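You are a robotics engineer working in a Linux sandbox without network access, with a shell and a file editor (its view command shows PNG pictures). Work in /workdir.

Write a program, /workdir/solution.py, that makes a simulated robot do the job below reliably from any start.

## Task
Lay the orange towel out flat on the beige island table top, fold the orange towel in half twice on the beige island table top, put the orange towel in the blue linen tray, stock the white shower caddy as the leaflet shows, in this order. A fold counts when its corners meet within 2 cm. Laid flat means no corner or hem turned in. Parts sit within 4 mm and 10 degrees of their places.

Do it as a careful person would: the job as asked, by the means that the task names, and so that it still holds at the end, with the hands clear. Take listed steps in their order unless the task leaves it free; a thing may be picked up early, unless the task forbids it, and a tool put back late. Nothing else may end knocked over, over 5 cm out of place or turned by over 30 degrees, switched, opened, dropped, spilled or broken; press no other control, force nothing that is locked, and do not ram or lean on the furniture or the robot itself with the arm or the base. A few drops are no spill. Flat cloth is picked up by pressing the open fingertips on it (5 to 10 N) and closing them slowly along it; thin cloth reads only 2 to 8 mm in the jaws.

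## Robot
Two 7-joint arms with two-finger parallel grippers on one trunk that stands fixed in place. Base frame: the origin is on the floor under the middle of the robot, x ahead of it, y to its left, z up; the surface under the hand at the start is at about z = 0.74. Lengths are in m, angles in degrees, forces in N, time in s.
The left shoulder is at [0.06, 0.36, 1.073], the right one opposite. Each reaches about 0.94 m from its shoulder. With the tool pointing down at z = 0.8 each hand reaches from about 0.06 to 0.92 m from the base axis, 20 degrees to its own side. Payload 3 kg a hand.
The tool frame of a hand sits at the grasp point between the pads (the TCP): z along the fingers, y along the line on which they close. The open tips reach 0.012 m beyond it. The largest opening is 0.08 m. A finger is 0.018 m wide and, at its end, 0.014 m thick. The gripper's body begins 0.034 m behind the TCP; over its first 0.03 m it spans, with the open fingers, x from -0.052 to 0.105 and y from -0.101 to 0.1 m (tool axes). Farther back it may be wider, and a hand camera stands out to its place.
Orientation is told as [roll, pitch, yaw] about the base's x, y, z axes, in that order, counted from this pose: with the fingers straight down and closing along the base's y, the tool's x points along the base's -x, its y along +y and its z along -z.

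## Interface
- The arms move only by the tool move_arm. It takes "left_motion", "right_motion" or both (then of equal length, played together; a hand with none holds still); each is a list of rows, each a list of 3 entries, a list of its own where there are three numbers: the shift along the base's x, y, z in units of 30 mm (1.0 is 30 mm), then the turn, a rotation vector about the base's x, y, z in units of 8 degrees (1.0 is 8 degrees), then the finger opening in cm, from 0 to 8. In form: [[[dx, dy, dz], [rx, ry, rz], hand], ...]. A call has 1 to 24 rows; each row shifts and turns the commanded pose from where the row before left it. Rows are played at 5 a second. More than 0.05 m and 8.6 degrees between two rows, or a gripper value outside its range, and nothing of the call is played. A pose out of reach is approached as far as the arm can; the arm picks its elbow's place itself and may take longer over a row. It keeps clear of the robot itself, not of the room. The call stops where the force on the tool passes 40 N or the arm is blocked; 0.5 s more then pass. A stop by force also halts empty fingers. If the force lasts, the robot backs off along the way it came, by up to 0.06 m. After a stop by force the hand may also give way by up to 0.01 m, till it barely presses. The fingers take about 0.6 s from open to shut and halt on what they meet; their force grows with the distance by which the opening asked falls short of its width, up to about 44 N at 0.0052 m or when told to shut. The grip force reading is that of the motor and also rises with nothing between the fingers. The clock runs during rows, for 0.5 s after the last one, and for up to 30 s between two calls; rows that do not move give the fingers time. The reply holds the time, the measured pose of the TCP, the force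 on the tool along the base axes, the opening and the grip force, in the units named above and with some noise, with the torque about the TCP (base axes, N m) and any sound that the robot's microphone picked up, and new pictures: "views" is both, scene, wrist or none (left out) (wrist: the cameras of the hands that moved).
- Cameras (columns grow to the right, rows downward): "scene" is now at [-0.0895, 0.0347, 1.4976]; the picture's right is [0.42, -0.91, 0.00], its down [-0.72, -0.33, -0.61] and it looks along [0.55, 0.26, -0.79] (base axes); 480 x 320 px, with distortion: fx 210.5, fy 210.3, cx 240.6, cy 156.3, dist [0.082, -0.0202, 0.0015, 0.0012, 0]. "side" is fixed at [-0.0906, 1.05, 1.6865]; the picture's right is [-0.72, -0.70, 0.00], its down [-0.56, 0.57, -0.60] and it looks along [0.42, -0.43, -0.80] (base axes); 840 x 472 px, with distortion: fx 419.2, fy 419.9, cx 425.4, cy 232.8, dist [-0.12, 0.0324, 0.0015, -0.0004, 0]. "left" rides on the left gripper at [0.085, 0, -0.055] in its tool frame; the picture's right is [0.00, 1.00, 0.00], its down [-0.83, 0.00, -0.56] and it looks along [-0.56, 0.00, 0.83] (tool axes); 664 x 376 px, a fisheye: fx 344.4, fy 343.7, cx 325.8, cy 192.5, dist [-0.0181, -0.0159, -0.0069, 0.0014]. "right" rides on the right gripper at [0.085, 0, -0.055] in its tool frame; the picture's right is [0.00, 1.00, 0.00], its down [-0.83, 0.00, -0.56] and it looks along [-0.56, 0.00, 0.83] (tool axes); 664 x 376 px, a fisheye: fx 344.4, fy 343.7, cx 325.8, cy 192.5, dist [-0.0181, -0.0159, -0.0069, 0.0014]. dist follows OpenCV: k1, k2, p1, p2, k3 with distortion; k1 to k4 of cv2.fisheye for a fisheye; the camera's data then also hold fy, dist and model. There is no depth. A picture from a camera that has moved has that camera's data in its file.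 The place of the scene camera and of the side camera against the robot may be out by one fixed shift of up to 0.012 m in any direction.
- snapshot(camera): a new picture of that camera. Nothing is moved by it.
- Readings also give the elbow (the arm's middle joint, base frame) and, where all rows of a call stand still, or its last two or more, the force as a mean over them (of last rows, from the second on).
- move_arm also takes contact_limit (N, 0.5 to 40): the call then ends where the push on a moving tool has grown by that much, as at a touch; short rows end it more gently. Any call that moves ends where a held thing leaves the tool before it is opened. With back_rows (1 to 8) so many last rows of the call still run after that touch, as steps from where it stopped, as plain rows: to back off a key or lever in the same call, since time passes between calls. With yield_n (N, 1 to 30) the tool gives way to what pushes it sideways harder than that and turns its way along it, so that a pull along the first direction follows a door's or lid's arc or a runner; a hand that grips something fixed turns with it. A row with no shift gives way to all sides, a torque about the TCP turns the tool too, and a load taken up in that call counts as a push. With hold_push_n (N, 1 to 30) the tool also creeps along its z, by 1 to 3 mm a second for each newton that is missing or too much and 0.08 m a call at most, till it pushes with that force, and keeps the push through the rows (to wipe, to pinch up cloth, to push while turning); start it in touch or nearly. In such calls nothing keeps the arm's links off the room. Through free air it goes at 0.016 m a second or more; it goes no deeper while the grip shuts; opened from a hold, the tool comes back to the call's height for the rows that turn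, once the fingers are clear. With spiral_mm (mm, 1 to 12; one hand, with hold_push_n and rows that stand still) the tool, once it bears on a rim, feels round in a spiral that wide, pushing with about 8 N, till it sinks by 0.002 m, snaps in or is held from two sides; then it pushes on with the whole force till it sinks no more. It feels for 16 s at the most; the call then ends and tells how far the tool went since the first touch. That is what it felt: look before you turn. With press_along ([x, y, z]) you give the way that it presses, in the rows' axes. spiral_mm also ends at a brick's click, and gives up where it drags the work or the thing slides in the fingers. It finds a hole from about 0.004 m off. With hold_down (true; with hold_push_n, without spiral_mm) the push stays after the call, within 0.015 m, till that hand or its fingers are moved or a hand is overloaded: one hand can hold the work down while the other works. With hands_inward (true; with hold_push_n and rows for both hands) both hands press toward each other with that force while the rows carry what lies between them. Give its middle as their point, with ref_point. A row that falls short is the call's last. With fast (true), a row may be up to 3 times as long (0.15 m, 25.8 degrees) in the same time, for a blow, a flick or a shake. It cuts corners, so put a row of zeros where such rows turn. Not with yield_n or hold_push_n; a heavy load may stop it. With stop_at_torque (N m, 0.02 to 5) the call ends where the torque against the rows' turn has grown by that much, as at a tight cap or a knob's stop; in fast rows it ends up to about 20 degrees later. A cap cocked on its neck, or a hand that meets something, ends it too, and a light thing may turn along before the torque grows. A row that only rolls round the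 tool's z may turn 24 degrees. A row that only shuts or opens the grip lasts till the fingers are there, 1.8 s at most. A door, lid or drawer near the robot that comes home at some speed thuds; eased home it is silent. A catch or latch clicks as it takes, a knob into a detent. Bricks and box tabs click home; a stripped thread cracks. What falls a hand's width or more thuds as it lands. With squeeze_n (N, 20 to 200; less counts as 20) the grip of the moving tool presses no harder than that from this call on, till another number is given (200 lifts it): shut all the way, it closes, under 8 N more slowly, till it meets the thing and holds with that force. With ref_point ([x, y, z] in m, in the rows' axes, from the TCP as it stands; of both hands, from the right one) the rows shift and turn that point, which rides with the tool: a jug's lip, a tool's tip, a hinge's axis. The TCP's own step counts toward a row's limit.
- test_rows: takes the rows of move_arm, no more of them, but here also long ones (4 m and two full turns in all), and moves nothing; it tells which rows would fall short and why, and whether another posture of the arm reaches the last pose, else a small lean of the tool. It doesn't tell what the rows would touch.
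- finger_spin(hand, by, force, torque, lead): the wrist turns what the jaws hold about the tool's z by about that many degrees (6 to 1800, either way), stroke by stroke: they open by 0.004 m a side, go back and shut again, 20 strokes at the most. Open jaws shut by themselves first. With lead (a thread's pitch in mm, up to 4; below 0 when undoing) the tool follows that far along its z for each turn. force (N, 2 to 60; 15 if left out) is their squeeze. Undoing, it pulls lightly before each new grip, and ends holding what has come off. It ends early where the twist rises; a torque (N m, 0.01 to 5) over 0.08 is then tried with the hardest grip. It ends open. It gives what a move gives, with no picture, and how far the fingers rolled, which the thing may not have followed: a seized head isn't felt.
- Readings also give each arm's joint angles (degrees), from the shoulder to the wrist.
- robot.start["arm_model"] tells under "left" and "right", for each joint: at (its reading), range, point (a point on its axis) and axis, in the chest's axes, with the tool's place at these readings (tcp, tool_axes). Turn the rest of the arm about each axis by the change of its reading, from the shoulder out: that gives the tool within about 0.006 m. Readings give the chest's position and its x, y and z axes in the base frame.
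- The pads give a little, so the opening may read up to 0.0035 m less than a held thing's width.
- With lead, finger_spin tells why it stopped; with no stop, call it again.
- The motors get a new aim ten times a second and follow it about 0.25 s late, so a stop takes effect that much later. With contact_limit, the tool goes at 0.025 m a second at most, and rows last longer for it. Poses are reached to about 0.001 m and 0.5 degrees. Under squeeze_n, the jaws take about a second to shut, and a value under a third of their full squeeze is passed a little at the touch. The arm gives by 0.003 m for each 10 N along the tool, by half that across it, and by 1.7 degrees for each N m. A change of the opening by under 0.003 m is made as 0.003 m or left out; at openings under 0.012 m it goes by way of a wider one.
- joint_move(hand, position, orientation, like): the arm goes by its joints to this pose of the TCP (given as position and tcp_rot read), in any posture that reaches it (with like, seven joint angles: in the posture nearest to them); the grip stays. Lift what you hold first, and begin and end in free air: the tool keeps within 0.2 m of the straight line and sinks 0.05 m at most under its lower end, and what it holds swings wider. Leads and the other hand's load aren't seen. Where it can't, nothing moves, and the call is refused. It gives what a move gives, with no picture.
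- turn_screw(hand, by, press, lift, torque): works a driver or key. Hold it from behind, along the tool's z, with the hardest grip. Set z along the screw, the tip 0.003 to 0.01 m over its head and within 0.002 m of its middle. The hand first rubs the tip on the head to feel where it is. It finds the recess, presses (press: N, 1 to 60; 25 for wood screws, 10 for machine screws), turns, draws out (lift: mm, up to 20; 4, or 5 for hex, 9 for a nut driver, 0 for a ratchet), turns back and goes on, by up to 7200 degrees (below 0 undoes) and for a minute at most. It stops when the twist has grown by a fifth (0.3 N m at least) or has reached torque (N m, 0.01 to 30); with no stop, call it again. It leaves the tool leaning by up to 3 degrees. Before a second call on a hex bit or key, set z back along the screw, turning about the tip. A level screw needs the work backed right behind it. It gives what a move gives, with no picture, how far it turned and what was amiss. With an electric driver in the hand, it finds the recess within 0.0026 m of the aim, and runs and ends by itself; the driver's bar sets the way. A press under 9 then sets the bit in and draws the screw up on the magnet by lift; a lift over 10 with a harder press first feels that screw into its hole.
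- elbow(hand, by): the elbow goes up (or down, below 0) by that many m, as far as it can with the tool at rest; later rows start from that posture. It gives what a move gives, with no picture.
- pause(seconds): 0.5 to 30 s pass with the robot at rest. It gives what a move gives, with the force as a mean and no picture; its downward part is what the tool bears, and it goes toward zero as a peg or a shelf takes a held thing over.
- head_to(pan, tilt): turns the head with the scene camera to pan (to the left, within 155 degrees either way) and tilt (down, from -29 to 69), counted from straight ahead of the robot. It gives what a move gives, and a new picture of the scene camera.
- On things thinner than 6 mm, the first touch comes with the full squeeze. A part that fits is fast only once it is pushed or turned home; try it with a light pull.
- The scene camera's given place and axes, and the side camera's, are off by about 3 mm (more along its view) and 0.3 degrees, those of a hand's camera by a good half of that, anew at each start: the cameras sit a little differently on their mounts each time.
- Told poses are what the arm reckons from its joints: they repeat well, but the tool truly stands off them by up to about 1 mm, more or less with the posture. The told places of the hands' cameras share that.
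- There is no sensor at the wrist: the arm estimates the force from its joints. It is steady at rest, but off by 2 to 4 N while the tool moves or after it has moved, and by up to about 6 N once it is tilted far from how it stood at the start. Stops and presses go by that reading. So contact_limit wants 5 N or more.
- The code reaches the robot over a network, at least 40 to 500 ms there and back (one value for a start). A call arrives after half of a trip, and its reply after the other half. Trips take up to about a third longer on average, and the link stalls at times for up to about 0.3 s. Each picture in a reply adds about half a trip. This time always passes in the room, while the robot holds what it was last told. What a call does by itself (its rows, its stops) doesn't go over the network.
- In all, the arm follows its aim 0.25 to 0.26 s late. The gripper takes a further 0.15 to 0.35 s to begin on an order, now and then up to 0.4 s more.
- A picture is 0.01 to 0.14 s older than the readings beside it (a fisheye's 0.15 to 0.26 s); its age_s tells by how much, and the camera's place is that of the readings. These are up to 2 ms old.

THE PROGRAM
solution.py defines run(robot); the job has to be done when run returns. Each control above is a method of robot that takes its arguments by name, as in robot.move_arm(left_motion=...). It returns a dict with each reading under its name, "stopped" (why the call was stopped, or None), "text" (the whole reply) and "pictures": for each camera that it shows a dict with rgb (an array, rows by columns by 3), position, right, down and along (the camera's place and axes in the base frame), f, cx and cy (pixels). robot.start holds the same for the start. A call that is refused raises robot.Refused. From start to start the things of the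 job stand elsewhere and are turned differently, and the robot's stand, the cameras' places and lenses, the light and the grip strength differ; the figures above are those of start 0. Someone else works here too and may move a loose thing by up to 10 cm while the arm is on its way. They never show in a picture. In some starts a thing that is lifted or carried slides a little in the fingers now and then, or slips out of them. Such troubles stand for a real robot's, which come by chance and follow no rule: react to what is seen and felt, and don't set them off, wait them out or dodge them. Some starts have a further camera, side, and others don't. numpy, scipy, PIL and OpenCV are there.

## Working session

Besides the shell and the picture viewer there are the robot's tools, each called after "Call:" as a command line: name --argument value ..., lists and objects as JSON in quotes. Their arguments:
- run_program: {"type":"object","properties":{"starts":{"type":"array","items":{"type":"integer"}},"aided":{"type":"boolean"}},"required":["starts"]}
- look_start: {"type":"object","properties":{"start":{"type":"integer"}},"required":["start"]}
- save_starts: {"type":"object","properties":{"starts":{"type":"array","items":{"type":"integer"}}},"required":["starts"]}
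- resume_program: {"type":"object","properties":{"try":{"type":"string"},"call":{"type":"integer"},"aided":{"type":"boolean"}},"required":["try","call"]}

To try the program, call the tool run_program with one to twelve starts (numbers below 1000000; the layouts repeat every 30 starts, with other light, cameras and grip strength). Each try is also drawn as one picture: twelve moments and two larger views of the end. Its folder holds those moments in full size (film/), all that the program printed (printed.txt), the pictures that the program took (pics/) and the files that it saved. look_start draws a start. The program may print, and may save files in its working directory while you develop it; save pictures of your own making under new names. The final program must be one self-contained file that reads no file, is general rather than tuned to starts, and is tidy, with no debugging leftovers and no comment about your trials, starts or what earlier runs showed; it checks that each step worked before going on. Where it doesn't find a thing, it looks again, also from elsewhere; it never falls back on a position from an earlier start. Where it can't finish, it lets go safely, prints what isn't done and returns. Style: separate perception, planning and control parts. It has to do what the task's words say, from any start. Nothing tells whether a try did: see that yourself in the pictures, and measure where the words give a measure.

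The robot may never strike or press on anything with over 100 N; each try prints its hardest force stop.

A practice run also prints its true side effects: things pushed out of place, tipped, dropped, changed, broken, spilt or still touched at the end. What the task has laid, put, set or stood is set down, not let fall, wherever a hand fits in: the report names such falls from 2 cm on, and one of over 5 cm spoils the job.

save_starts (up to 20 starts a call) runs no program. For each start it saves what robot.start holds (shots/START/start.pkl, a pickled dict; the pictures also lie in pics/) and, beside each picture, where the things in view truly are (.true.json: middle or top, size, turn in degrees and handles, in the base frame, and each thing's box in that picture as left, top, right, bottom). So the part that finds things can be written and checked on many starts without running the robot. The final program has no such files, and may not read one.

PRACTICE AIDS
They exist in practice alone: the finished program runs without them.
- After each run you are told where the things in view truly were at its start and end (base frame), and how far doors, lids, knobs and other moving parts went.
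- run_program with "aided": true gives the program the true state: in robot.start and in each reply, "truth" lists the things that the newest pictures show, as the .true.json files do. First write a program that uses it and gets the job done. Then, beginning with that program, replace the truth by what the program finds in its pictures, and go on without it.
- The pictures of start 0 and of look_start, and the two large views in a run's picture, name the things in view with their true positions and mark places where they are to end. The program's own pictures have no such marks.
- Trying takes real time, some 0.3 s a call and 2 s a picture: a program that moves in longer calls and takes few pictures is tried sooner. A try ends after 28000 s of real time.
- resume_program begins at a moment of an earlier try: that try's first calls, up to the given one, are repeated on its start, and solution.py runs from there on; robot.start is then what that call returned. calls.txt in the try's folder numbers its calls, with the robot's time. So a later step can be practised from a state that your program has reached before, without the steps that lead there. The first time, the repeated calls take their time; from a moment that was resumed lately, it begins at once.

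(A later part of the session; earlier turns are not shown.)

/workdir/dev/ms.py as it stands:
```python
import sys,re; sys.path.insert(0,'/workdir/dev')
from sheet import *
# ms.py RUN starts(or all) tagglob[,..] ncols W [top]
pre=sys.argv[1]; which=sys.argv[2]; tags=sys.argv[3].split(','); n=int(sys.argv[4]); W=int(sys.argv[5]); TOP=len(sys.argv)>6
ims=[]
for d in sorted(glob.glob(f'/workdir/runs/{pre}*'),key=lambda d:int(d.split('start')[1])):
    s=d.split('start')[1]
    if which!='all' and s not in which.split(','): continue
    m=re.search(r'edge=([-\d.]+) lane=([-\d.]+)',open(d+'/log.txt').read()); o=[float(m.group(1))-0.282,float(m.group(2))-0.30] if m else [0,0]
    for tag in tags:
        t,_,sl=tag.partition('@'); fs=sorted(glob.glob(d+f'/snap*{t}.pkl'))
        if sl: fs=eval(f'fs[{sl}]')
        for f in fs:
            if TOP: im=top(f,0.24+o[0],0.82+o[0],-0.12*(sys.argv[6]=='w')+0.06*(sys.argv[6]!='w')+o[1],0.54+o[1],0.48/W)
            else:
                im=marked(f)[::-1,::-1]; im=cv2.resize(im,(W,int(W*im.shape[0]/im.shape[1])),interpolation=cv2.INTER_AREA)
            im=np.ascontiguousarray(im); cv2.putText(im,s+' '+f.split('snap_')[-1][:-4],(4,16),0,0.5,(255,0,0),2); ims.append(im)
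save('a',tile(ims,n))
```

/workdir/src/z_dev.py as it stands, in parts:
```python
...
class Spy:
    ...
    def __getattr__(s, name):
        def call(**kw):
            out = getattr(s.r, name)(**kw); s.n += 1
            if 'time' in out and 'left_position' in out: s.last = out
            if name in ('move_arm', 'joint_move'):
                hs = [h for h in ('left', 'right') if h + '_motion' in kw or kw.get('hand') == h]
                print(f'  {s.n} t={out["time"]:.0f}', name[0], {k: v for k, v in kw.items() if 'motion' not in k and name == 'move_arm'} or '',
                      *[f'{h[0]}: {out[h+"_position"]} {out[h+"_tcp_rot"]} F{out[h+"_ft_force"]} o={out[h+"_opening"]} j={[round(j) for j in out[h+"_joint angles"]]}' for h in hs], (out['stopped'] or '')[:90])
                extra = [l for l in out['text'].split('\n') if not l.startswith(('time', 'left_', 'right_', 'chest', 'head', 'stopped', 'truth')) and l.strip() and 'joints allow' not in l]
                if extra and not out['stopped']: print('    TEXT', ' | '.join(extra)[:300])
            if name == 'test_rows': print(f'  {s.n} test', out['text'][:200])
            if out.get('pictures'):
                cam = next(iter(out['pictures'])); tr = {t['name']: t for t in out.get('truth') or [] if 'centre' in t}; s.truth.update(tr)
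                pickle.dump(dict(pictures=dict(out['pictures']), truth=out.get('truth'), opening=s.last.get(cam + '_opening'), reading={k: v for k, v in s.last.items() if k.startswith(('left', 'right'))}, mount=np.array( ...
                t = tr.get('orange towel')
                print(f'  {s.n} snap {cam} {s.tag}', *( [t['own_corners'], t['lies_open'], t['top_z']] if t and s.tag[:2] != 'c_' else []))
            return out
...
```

```bash
cd /workdir; cat > dev/lg.sh <<'EOF'
#!/bin/bash
# lg.sh RUN starts pattern width
for s in ${2//,/ }; do echo "== $s"; grep -hE "$3|Error" runs/$1_start$s/log.txt | sed 's/real=.*//' | cut -c1-${4:-150}; done
EOF
chmod +x dev/lg.sh; dev/lg.sh 033 30,36,52,64,42,51,87 '^(!|< (take_low|hang)|> (take_corners|draw|slide))|TEXT'; python dev/ms.py 033 30,36,52,64,42,51,87 '_look@1:' 8 190 t
```

```text
== 30
< take_lowest_corner 0.5153
! take_short_hem: the corner next to the held one does not show
< take_lowest_corner 0.5193
> draw_over_edge 
< hang 0.2107
> slide [0.614 0.304 0.   ] [0.721 0.3   0.   ] 0 
    if SPY[0].last['time'] > 215: raise RuntimeError('enough')
RuntimeError: enough
== 36
< take_lowest_corner 0.5326
> draw_over_edge 
< hang 0.2206
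> slide [0.617 0.294 0.   ] [0.715 0.302 0.   ] 0 
    TEXT right hand out of reach, approached as far as the arm can: row 11 (row 11: the arm would meet the other arm; short by 0.01 m and 1.0 degrees)
! pinch: the right hand fell short of its goal
! take_diagonal: the right hand fell short of its goal
< take_lowest_corner 0.5326
    if SPY[0].last['time'] > 215: raise RuntimeError('enough')
RuntimeError: enough
== 52
< take_lowest_corner 0.5326
> draw_over_edge 
< hang 0.2137
> slide [ 0.731 -0.03   0.   ] [ 0.83  -0.052  0.   ] 0 
> slide [ 0.797 -0.055  0.   ] [ 0.83  -0.052  0.   ] 0 
< take_lowest_corner 0.4386
< take_lowest_corner 0.4900
! take_short_hem: the corner next to the held one does not show
    if SPY[0].last['time'] > 215: raise RuntimeError('enough')
RuntimeError: enough
== 64
< take_lowest_corner 0.5326
> draw_over_edge 
< hang 0.2237
> slide [0.576 0.364 0.   ] [0.715 0.351 0.   ] 0 
< take_lowest_corner 0.5326
> draw_over_edge 
< hang 0.2180
> slide [0.557 0.347 0.   ] [0.715 0.351 0.   ] 0 
== 42
< take_lowest_corner 0.5124
! take_short_hem: the hands do not hold the two ends of a diagonal
    TEXT stops so far: 1, the hardest at 40 N
    TEXT stops so far: 1, the hardest at 40 N
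    TEXT stops so far: 1, the hardest at 40 N
    TEXT stops so far: 1, the hardest at 40 N
    TEXT stops so far: 1, the hardest at 40 N
    TEXT stops so far: 1, the hardest at 40 N
    TEXT stops so far: 1, the hardest at 40 N
    TEXT stops so far: 1, the hardest at 40 N
    TEXT stops so far: 1, the hardest at 40 N
    TEXT stops so far: 1, the hardest at 40 N
< take_lowest_corner 0.4478
    TEXT stops so far: 1, the hardest at 40 N
    TEXT stops so far: 1, the hardest at 40 N
    TEXT stops so far: 1, the hardest at 40 N
    TEXT stops so far: 1, the hardest at 40 N
    TEXT stops so far: 1, the hardest at 40 N
    TEXT stops so far: 1, the hardest at 40 N
    TEXT stops so far: 1, the hardest at 40 N
    TEXT stops so far: 1, the hardest at 40 N
    TEXT stops so far: 1, the hardest at 40 N
    TEXT stops so far: 1, the hardest at 40 N
    TEXT stops so far: 1, the hardest at 40 N
    TEXT stops so far: 1, the hardest at 40 N
    TEXT stops so far: 1, the hardest at 40 N
< take_lowest_corner 0.5326
    TEXT stops so far: 1, the hardest at 40 N
    TEXT stops so far: 1, the hardest at 40 N
    TEXT stops so far: 1, the hardest at 40 N
    TEXT stops so far: 1, the hardest at 40 N
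    TEXT stops so far: 1, the hardest at 40 N
    TEXT stops so far: 1, the hardest at 40 N
    TEXT stops so far: 1, the hardest at 40 N
    TEXT stops so far: 1, the hardest at 40 N
    TEXT stops so far: 1, the hardest at 40 N
    TEXT stops so far: 1, the hardest at 40 N
    TEXT stops so far: 1, the hardest at 40 N
    TEXT stops so far: 1, the hardest at 40 N
> draw_over_edge 
    TEXT stops so far: 1, the hardest at 40 N
    TEXT stops so far: 1, the hardest at 40 N
< hang 0.2171
    TEXT stops so far: 1, the hardest at 40 N
    TEXT stops so far: 1, the hardest at 40 N
    TEXT stops so far: 1, the hardest at 40 N
    TEXT stops so far: 1, the hardest at 40 N
    TEXT stops so far: 1, the hardest at 40 N
    TEXT stops so far: 1, the hardest at 40 N
    TEXT stops so far: 1, the hardest at 40 N
    TEXT stops so far: 1, the hardest at 40 N
    TEXT stops so far: 1, the hardest at 40 N
> slide [0.613 0.311 0.   ] [0.72 0.3  0.  ] 0 
    TEXT stops so far: 1, the hardest at 40 N
    TEXT stops so far: 1, the hardest at 40 N
    TEXT stops so far: 1, the hardest at 40 N
    TEXT stops so far: 1, the hardest at 40 N
    TEXT stops so far: 1, the hardest at 40 N
    TEXT stops so far: 1, the hardest at 40 N
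== 51
< take_lowest_corner 0.5031
> draw_over_edge 
! stretch: the right hand lost what it held
! hang: the right hand lost what it held
! draw_over_edge: the right hand lost what it held
< take_lowest_corner 0.4978
! take_short_hem: the hands do not hold the two ends of a diagonal
< take_lowest_corner 0.5326
> draw_over_edge 
< hang 0.2215
> slide [0.698 0.219 0.   ] [0.77  0.201 0.   ] 0 
    if SPY[0].last['time'] > 215: raise RuntimeError('enough')
RuntimeError: enough
== 87
< take_lowest_corner 0.5133
> draw_over_edge 
! hang: the hands do not hold the two ends of a short hem
! draw_over_edge: the hands do not hold the two ends of a short hem
< take_lowest_corner 0.4409
< take_lowest_corner 0.5326
> draw_over_edge 
< hang 0.2169
> slide [ 0.741 -0.03   0.   ] [ 0.83  -0.049  0.   ] 0 
> slide [ 0.758 -0.033  0.   ] [ 0.83  -0.049  0.   ] 0 
> slide [ 0.774 -0.04   0.   ] [ 0.83  -0.049  0.   ] 0 
> slide [ 0.798 -0.04   0.   ] [ 0.83  -0.049  0.   ] 0 
! take_diagonal: no part of the towel's rim is in reach
    if SPY[0].last['time'] > 215: raise RuntimeError('enough')
RuntimeError: enough
```

View /workdir/tmp/a.png

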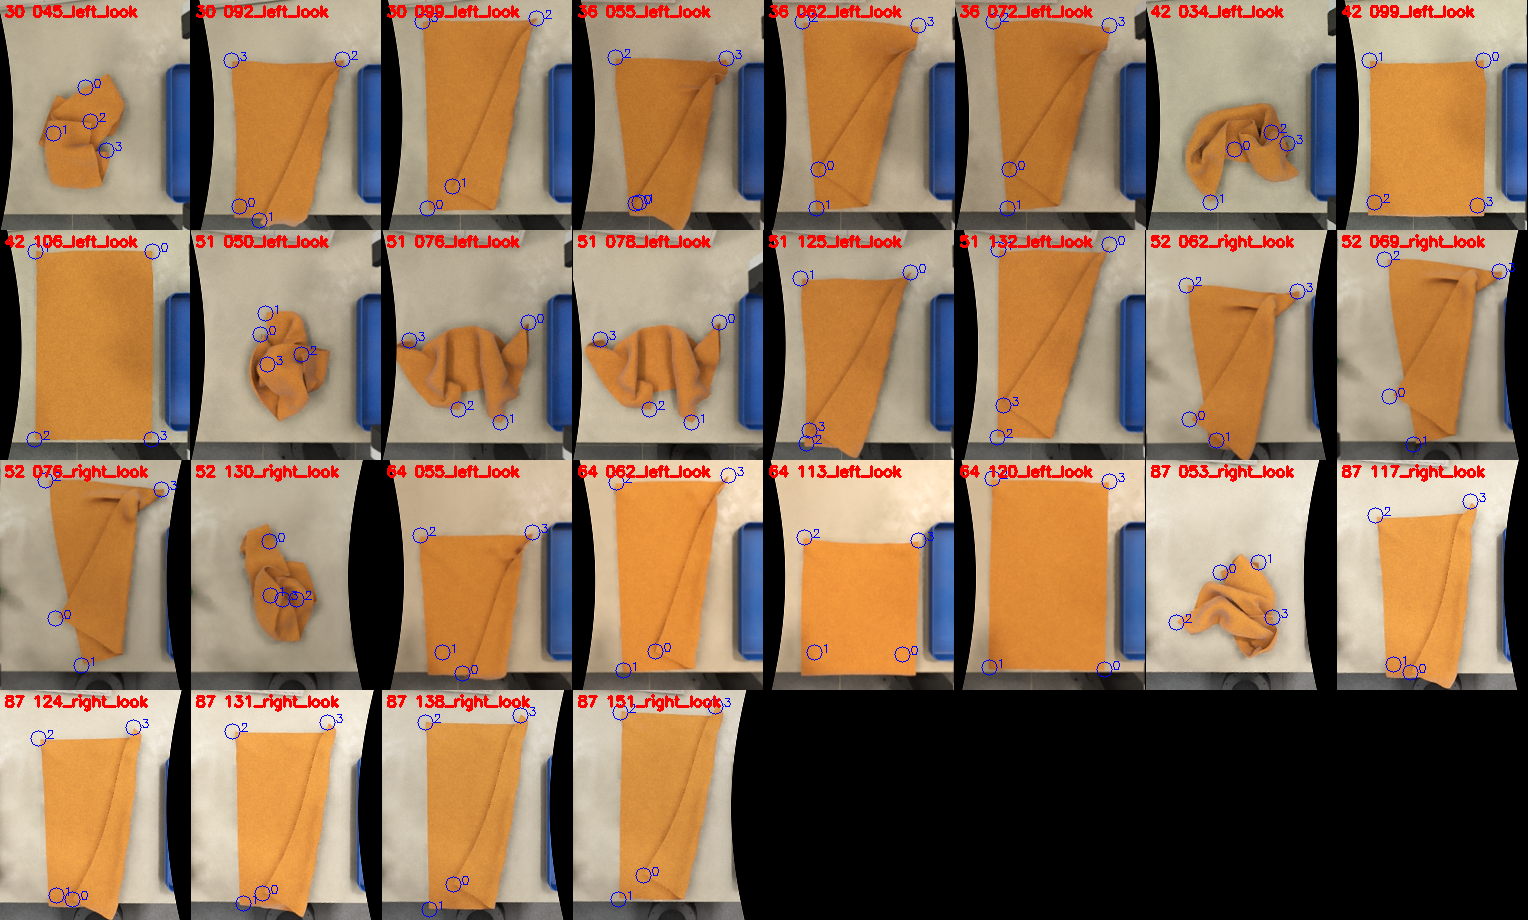

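```bash
cd /workdir; sed -i "s/'stopped', 'truth')/'stopped', 'truth', 'stops so')/" src/z_dev.py; grep -v TEXT runs/033_start42/log.txt | sed -n '/> take_lowest/,/! take_short/p' | head -40 | cut -c1-260 | tail -16; python dev/ms.py 033 all 'take_short_hem' 6 250 w
```

```text
! take_short_hem: the hands do not hold the two ends of a diagonal
> take_lowest_corner left real=204
  40 t=75 m  l: [0.3927, 0.1906, 0.812] [0.0, -0.1, 77.3] F[0.1, -0.1, 1.1] o=0.0087 j=[-74, -26, 114, 155, 62, 28, 61] 
  41 t=81 m  l: [0.448, 0.2436, 1.2987] [0.2, 0.2, -73.9] F[-0.3, 2.4, -0.9] o=0.0084 j=[-16, -28, 24, 110, 11, 96, -68] r: [0.4426, -0.0655, 1.0574] [4.2, -46.8, 84.0] F[1.0, 2.1, 1.4] o=0.0801 j=[76, -24, -45, 148, 46, 32, -92] 
  42 t=82 m  l: [0.4441, 0.2407, 1.3299] [-0.2, 0.0, -90.1] F[-0.7, -1.9, -0.2] o=0.0084 j=[-14, -26, 22, 104, 10, 100, -83] r: [0.4441, -0.0691, 1.0617] [0.0, -51.8, 89.9] F[2.2, -0.1, 3.7] o=0.0801 j=[81, -28, -50, 149, 50, 31, -101] 
  43 t=83 m  l: [0.4445, 0.2409, 1.3296] [-0.2, 0.0, -89.9] F[-0.5, -1.0, 0.0] o=0.0084 j=[-14, -26, 22, 104, 10, 100, -83] 
  44 snap right take_lowest_corner [[0.421, 0.154, 0.906], [0.502, 0.162, 0.909], [0.387, 0.234, 1.273], [0.45, 0.238, 1.259]] 0.1 1.352
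  45 t=87 m  l: [0.4435, 0.4877, 1.0083] [0.3, 0.2, -90.1] F[-0.1, -0.2, 0.9] o=0.0084 j=[-24, -20, 5, 150, 2, 50, -110] 
  46 t=90 m  r: [0.4451, 0.2158, 0.9733] [-0.1, 2.7, 89.9] F[0.3, 0.1, 3.4] o=0.0801 j=[85, 37, -36, 87, 21, 66, -45] 
  47 t=92 m  r: [0.4444, 0.2164, 0.9721] [-0.1, 2.7, 89.9] F[0.2, 0.6, 2.2] o=0.0801 j=[85, 37, -36, 86, 21, 66, -45] 
  48 snap right take_lowest_corner [[0.4, 0.247, 0.746], [0.509, 0.268, 0.758], [0.393, 0.486, 0.951], [0.452, 0.472, 0.934]] 0.19 1.031
> pinch_corner right C([0.402 0.248] 90 6) real=275
  49 test every row is in reach
> pinch {right: P([0.4023, 0.2822, 0.755] z=[0.0, 0.0, -1.0] x=-89.7)} real=277
  50 t=94 m  r: [0.4022, 0.2821, 0.819] [0.0, 0.0, 90.4] F[0.2, -1.4, 1.6] o=0.0549 j=[84, 55, -29, 80, 30, 54, -44] 
  51 t=95 m  r: [0.4026, 0.2817, 0.7585] [0.0, 0.0, 90.4] F[0.1, 1.6, 2.7] o=0.0549 j=[81, 61, -26, 77, 30, 49, -44] 
```

View /workdir/tmp/a.png

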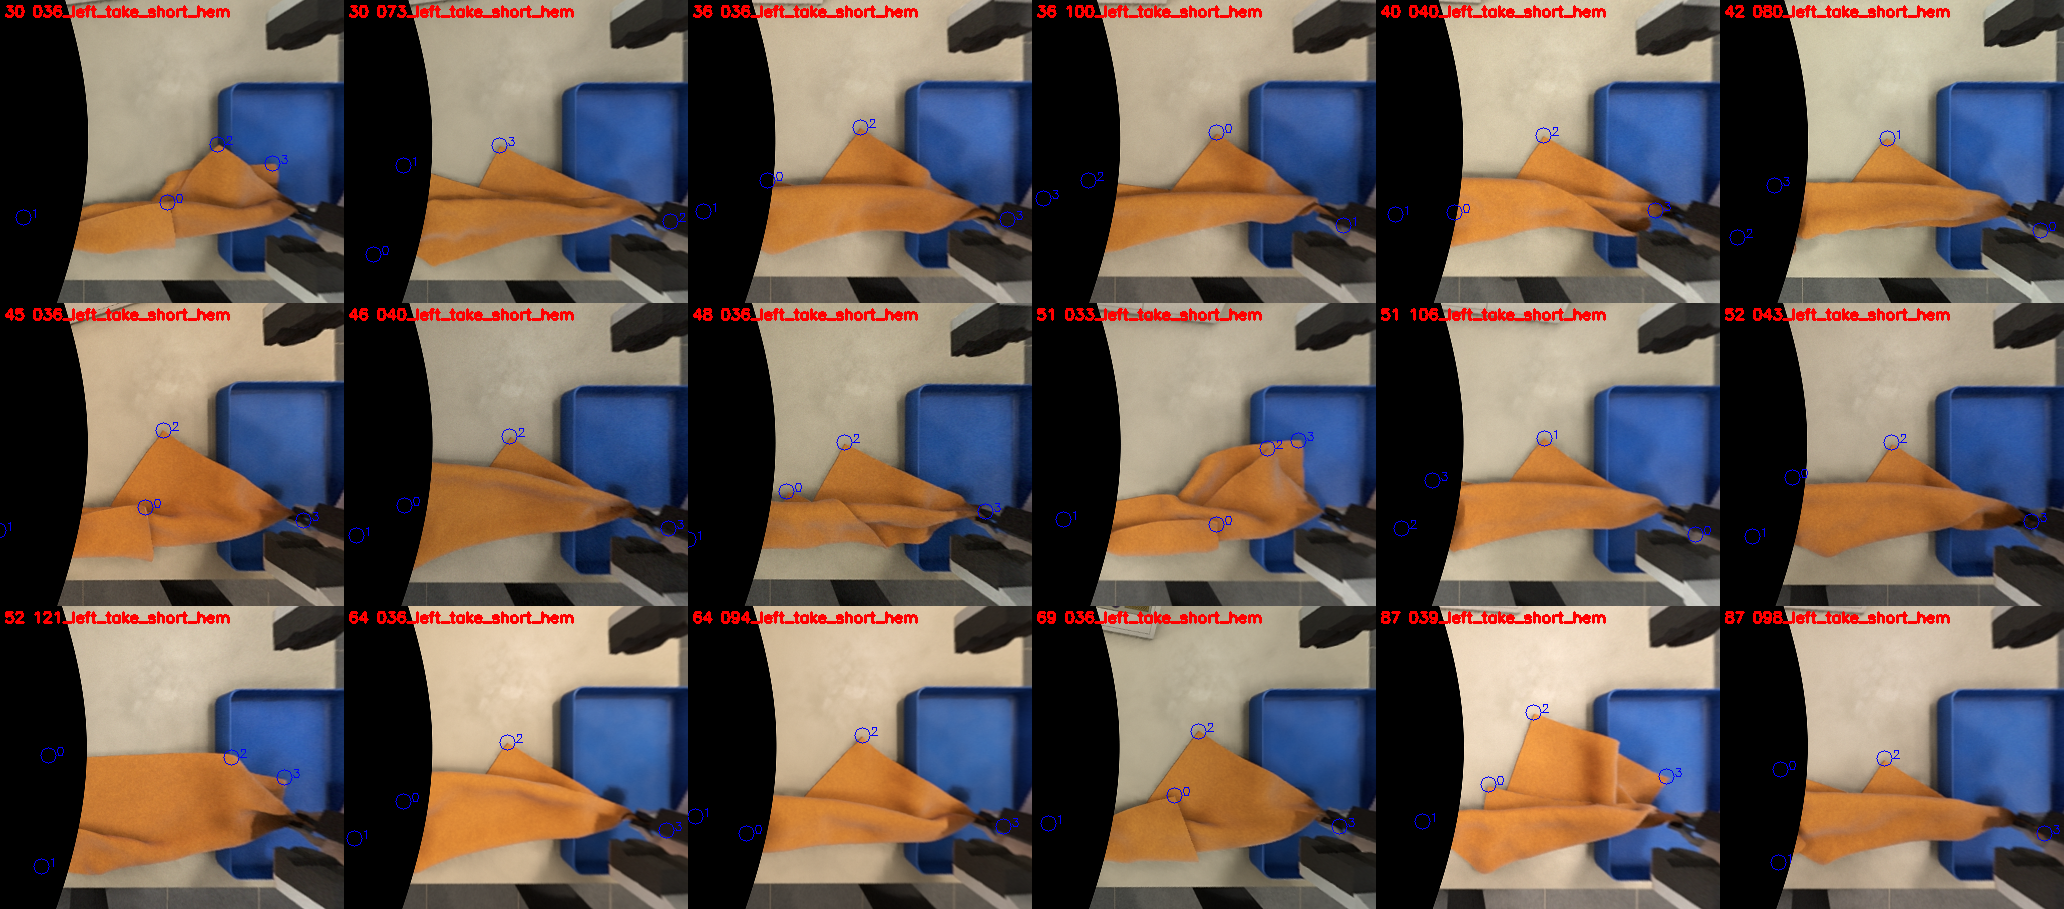

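```bash
cd /workdir && ls -la . src dev && wc -l src/*.py && cat mk.sh && cat src/a_head.py
```

```text
.:
total 116
drwxr-xr-x  10 agent agent  4096 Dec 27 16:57 .
drwxr-xr-x  22 root  root   4096 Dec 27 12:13 ..
drwxr-xr-x   2 agent agent  4096 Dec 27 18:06 __pycache__
drwxr-xr-x   2 agent agent  4096 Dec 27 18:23 dev
-rwxr-xr-x   1 agent agent   293 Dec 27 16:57 mk.sh
drwxr-xr-x   2 agent agent  4096 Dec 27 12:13 pics
drwxr-xr-x 104 agent agent  4096 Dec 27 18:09 runs
drwxr-xr-x  32 agent agent  4096 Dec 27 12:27 shots
-rw-r--r--   1 agent agent 70459 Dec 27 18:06 solution.py
drwxr-xr-x   2 agent agent  4096 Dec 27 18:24 src
drwxr-xr-x   3 agent agent  4096 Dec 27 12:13 start0
drwxr-xr-x   2 agent agent  4096 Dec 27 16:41 tmp

dev:
total 212
drwxr-xr-x  2 agent agent 4096 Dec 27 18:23 .
drwxr-xr-x 10 agent agent 4096 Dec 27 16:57 ..
-rw-r--r--  1 agent agent 5074 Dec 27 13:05 base0.py
-rw-r--r--  1 agent agent 2719 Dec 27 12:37 cam.py
-rw-r--r--  1 agent agent 1160 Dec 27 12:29 e1.py
-rw-r--r--  1 agent agent 1698 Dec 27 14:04 e10.py
-rw-r--r--  1 agent agent 1829 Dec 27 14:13 e11.py
-rw-r--r--  1 agent agent 1245 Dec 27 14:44 e12.py
-rw-r--r--  1 agent agent 1517 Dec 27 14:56 e13.py
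-rw-r--r--  1 agent agent 1128 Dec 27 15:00 e14.py
-rw-r--r--  1 agent agent  891 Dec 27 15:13 e15.py
-rw-r--r--  1 agent agent 1544 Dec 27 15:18 e16.py
-rw-r--r--  1 agent agent 1434 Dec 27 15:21 e17.py
-rw-r--r--  1 agent agent 1432 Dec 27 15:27 e18.py
-rw-r--r--  1 agent agent 2006 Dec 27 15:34 e19.py
-rw-r--r--  1 agent agent 1000 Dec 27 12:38 e2.py
-rw-r--r--  1 agent agent 1081 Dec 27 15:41 e20.py
-rw-r--r--  1 agent agent  750 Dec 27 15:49 e21.py
-rw-r--r--  1 agent agent  666 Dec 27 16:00 e22.py
-rw-r--r--  1 agent agent 1272 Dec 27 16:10 e23.py
-rw-r--r--  1 agent agent 1197 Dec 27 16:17 e24.py
-rw-r--r--  1 agent agent 1381 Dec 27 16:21 e25.py
-rw-r--r--  1 agent agent 1545 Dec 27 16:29 e26.py
-rw-r--r--  1 agent agent 2925 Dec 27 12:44 e3.py
-rw-r--r--  1 agent agent  978 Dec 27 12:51 e4.py
-rw-r--r--  1 agent agent 2233 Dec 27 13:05 e5.py
-rw-r--r--  1 agent agent 4041 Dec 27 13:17 e6.py
-rw-r--r--  1 agent agent 1433 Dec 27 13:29 e7.py
-rw-r--r--  1 agent agent 1343 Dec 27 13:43 e8.py
-rw-r--r--  1 agent agent 1471 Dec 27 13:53 e9.py
-rwxr-xr-x  1 agent agent  172 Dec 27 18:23 lg.sh
-rw-r--r--  1 agent agent 3328 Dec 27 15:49 lib1.py
-rw-r--r--  1 agent agent  605 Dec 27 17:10 lib2.py
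-rw-r--r--  1 agent agent 1144 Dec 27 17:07 ms.py
-rw-r--r--  1 agent agent 1033 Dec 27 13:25 multi.py
-rw-r--r--  1 agent agent 1247 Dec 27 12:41 sheet.py
-rw-r--r--  1 agent agent  782 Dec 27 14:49 show.py
-rw-r--r--  1 agent agent  621 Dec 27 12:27 summ.py
-rw-r--r--  1 agent agent  724 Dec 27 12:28 summ2.py
-rw-r--r--  1 agent agent  561 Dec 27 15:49 t1.py
-rw-r--r--  1 agent agent 2030 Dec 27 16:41 t2.py
-rw-r--r--  1 agent agent 1435 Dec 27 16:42 t3.py
-rw-r--r--  1 agent agent  503 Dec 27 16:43 t4.py
-rw-r--r--  1 agent agent  969 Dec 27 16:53 t5.py
-rw-r--r--  1 agent agent  832 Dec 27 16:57 t6.py
-rw-r--r--  1 agent agent  981 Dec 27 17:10 t7.py
-rw-r--r--  1 agent agent  330 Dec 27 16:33 v1.py
-rw-r--r--  1 agent agent 2127 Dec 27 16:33 v2.py
-rw-r--r--  1 agent agent 1471 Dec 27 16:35 v3.py
-rw-r--r--  1 agent agent  409 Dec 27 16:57 x1.py
-rw-r--r--  1 agent agent  597 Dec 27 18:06 x2.py
-rw-r--r--  1 agent agent 1357 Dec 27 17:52 x3.py

src:
total 92
drwxr-xr-x  2 agent agent  4096 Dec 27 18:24 .
drwxr-xr-x 10 agent agent  4096 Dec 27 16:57 ..
-rw-r--r--  1 agent agent  8493 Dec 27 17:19 a_head.py
-rw-r--r--  1 agent agent 26149 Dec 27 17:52 b_see.py
-rw-r--r--  1 agent agent  7198 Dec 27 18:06 c_plan.py
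-rw-r--r--  1 agent agent  6545 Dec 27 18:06 d_arms.py
-rw-r--r--  1 agent agent 16903 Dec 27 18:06 e_towel.py
-rw-r--r--  1 agent agent  4586 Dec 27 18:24 z_dev.py
  206 src/a_head.py
  498 src/b_see.py
  160 src/c_plan.py
  138 src/d_arms.py
  288 src/e_towel.py
   66 src/z_dev.py
 1356 total
#!/bin/bash
# mk.sh [trial file]  -> solution.py with dev tail ; mk.sh final -> clean
cd /workdir
cat src/[a-y]_*.py > solution.py
if [ "$1" != final ]; then cat src/z_dev.py >> solution.py; [ -n "$1" ] && cat dev/$1.py >> solution.py; fi
python -m py_compile solution.py && wc -l solution.py
"""Lay a towel flat, fold it twice, put it in the linen tray, then stock the shower caddy.

The file has four parts: what the things are like, perception (hand cameras only), planning (pure
geometry) and control (the arms, the skills and the job).  Lengths are in m, angles in degrees, and
places are in the robot's base frame.  A pose is a pair (position, rotation matrix).
"""
import itertools
from collections import namedtuple

import cv2
import numpy as np
from scipy import ndimage, optimize
from scipy.spatial.transform import Rotation

# ======================================================================================================
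# The things of the job and basic geometry
# ======================================================================================================

LEFT, RIGHT = "left", "right"
X, Y, Z = np.eye(3)
TABLE_Z = 0.74
BOARD_Z = TABLE_Z + 0.01
TOWEL_LENGTH, TOWEL_WIDTH = 0.47, 0.30
TRAY_SIZE = np.array([0.33, 0.22])
TRAY_FLOOR_Z, TRAY_RIM_Z = TABLE_Z + 0.004, TABLE_Z + 0.035
CADDY_SIZE = np.array([0.098, 0.194, 0.034])
CADDY_TOP_Z = BOARD_Z + CADDY_SIZE[2]
POCKET_DEPTH = 0.030
POCKET_PLAY = 0.001


class Trouble(Exception):
    """A step did not work out; the message says what was seen or felt."""


def unit(vector):
    vector = np.asarray(vector, float)
    return vector / (np.linalg.norm(vector, axis=-1, keepdims=True) + 1e-12)


def norm(vector):
    return np.linalg.norm(vector, axis=-1)


def turn(vector):
    """Rotation matrix of a rotation vector in degrees."""
    return Rotation.from_rotvec(np.radians(vector)).as_matrix()


def turn_between(start, end):
    """Rotation vector, in degrees, that carries one rotation matrix into another."""
    return np.degrees(Rotation.from_matrix(end @ start.T).as_rotvec())


def heading(vector):
    return float(np.degrees(np.arctan2(vector[1], vector[0])))


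def toward(angle):
    """Level unit vector with that heading."""
    return np.array([np.cos(np.radians(angle)), np.sin(np.radians(angle)), 0.0])


def wrap(angle, period=360.0):
    return (angle + period / 2) % period - period / 2


def at_height(point, z):
    return np.array([point[0], point[1], z], float)


def tool(yaw=0.0, pitch=0.0, roll=0.0):
    """Rotation of the tool frame, from the angles in which the robot tells it."""
    return Rotation.from_euler("xyz", [roll, pitch, yaw], degrees=True).as_matrix() @ np.diag([-1.0, 1.0, -1.0])


def lattice(*axes):
    return np.stack(np.meshgrid(*axes, indexing="ij"), -1)


class Solid:
    """A box, or a cylinder about its own z, given by its half sizes."""

    def __init__(self, centre, half, rotation=np.eye(3), round_=False):
        self.centre, self.half = np.asarray(centre, float), np.asarray(half, float)
        self.rotation, self.round = rotation, round_

    def placed(self, pose):
        return Solid(pose[0] + pose[1] @ self.centre, self.half, pose[1] @ self.rotation, self.round)

    def distance(self, points):
        """Signed distance of the points from the surface."""
        local = (points - self.centre) @ self.rotation
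        if self.round:
            over = np.stack([np.hypot(local[..., 0], local[..., 1]), np.abs(local[..., 2])], -1) - self.half[1:]
        else:
            over = np.abs(local) - self.half
        return norm(np.maximum(over, 0)) + np.minimum(over.max(-1), 0)


def clearance(points, solids):
    """Distance of each point from the nearest of the solids."""
    nearest = np.full(points.shape[:-1], np.inf)
    for solid in solids:
        nearest = np.minimum(nearest, solid.distance(points))
    return nearest


def rings(profile, count=24):
    """Points of a body of revolution, from (z, radius) pairs."""
    return np.array([toward(a) * r + Z * z for z, r in profile for a in np.arange(count) * 360 / count])


class Item:
    """A thing for the caddy.  Its frame sits in its middle, z up as it stands, x along its long side."""

    round = False
    trim = ()

    def __init__(self, name, colour, size, pocket):
        self.name, self.colour, self.size, self.pocket = name, colour, np.array(size), np.array(pocket)
        self.height = size[2]

    def solids(self, pose):
        return [part.placed(pose) for part in self.parts]

    def reach_down(self, rotation):
        """How far the lowest point lies under the middle."""
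        return -(self.skin @ rotation[2]).min()


class Bottle(Item):
    """A coloured cylinder with a shoulder, a white label round it and a white cap."""

    round = True
    rests = (np.eye(3), turn(90 * Y))

    def __init__(self, name, colour, width, height, cap, label, pocket):
        super().__init__(name, colour, (width, width, height), pocket)
        radius, foot, top = width / 2, -height / 2, height / 2
        neck = top - cap[1]
        self.top_width = cap[0]
        self.trim = [Solid(Z * (top - cap[1] / 2), (cap[0] / 2, cap[0] / 2, cap[1] / 2), round_=True)]
        self.parts = self.trim + [Solid(Z * (foot + neck) / 2, (radius, radius, (neck - foot) / 2), round_=True)]
        self.hull = rings([(foot, radius - 0.002), (foot + 0.002, radius), (neck - 0.006, radius),
                           (neck, cap[0] / 2 + 0.001)])
        self.skin = np.vstack([self.hull, rings([(0, radius), (top, cap[0] / 2)])])
        low, high = foot + np.array(label)
        levels = (foot + 0.005, (foot + low) / 2, low - 0.003, low + 0.003, (low + high) / 2, high - 0.003, high + 0.003)
        self.spots = rings([(z, radius) for z in levels], 16)
        self.spot_normals = unit(self.spots * (1, 1, 0))
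        self.spot_tinted = (self.spots[:, 2] < low) | (self.spots[:, 2] > high)


class Block(Item):
    """A coloured block with rounded edges that stands on a narrow side, perhaps with bristles on top."""

    rests = (np.eye(3), turn(90 * X), turn(90 * Y))

    def __init__(self, name, colour, size, bristles, pocket):
        super().__init__(name, colour, size, pocket)
        self.bristles, self.top_width = bristles, size[1]
        body = Solid(-Z * bristles / 2, (self.size - Z * bristles) / 2)
        if bristles:
            self.trim = [Solid(Z * (size[2] - bristles) / 2, (size[0] / 2 - 0.002, size[1] / 2 - 0.002, bristles / 2))]
        self.parts = [*self.trim, body]
        signs = lattice(*[(-1, 1)] * 3).reshape(-1, 3)
        bulges = unit(lattice(*[(0, 1)] * 3).reshape(-1, 3)[1:]) * 0.003
        self.hull = (body.centre + signs[:, None] * (body.half - 0.003 + bulges)).reshape(-1, 3)
        self.skin = lattice(np.linspace(-1, 1, 5), (-1, 1), (-1, 0, 1)).reshape(-1, 3) * self.size / 2
        cells = lattice(*[(-1, -0.6, 0, 0.6, 1)] * 3).reshape(-1, 3)
        cells = cells[(np.abs(cells) == 1).sum(1) == 1]
        self.spots, self.spot_normals = body.centre + cells * body.half, np.trunc(cells)
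        self.spot_tinted = np.ones(len(cells), bool)


# The leaflet's order.  Pockets are told from the caddy's middle: x to its back, y to its left.
ITEMS = (
    Bottle("green shampoo bottle", "green", 0.035, 0.095, (0.0245, 0.017), (0.038, 0.064), (0.023, 0.062)),
    Bottle("blue shower gel bottle", "blue", 0.035, 0.095, (0.0245, 0.017), (0.038, 0.064), (0.023, 0.0)),
    Bottle("orange lotion bottle", "orange", 0.035, 0.095, (0.0245, 0.017), (0.038, 0.064), (0.023, -0.062)),
    Bottle("purple deodorant bottle", "purple", 0.030, 0.075, (0.021, 0.017), (0.020, 0.046), (-0.027, 0.0)),
    Block("pink soap bar", "pink", (0.056, 0.022, 0.046), 0.0, (-0.027, 0.058)),
    Block("yellow nail brush", "yellow", (0.062, 0.020, 0.046), 0.012, (-0.027, -0.058)),
)

CAMERA_PLACE = np.array([0.085, 0, -0.055])
CAMERA_AXES = np.array([[0, 1, 0], [-0.827, 0, -0.562], [-0.562, 0, 0.827]])
# Corner points of a finger's pad, slope and root in the tool frame, y counted outward from the pad's face.
FINGER = (lattice((-0.009, 0.009), (0, 0.015), (-0.007, 0.012)).reshape(-1, 3),
          np.array([(x, y, z) for x in (-0.0105, 0.0105)
                    for y, z in ((0.008, -0.005), (0.016, -0.005), (0.010, -0.022), (0.027, -0.022))]),
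          lattice((-0.0105, 0.0105), (0.008, 0.027), (-0.034, -0.022)).reshape(-1, 3))


def caddy_solid(caddy):
    """The caddy as a box; its pose is that of the middle of its top face."""
    return Solid(-Z * CADDY_SIZE[2] / 2, CADDY_SIZE / 2).placed(caddy)


def seat(item, caddy):
    """Pose of an item that sits home in its pocket."""
    local = at_height(item.pocket, item.height / 2 - POCKET_DEPTH)
    return caddy[0] + caddy[1] @ local, caddy[1] @ turn(90 * Z)
```

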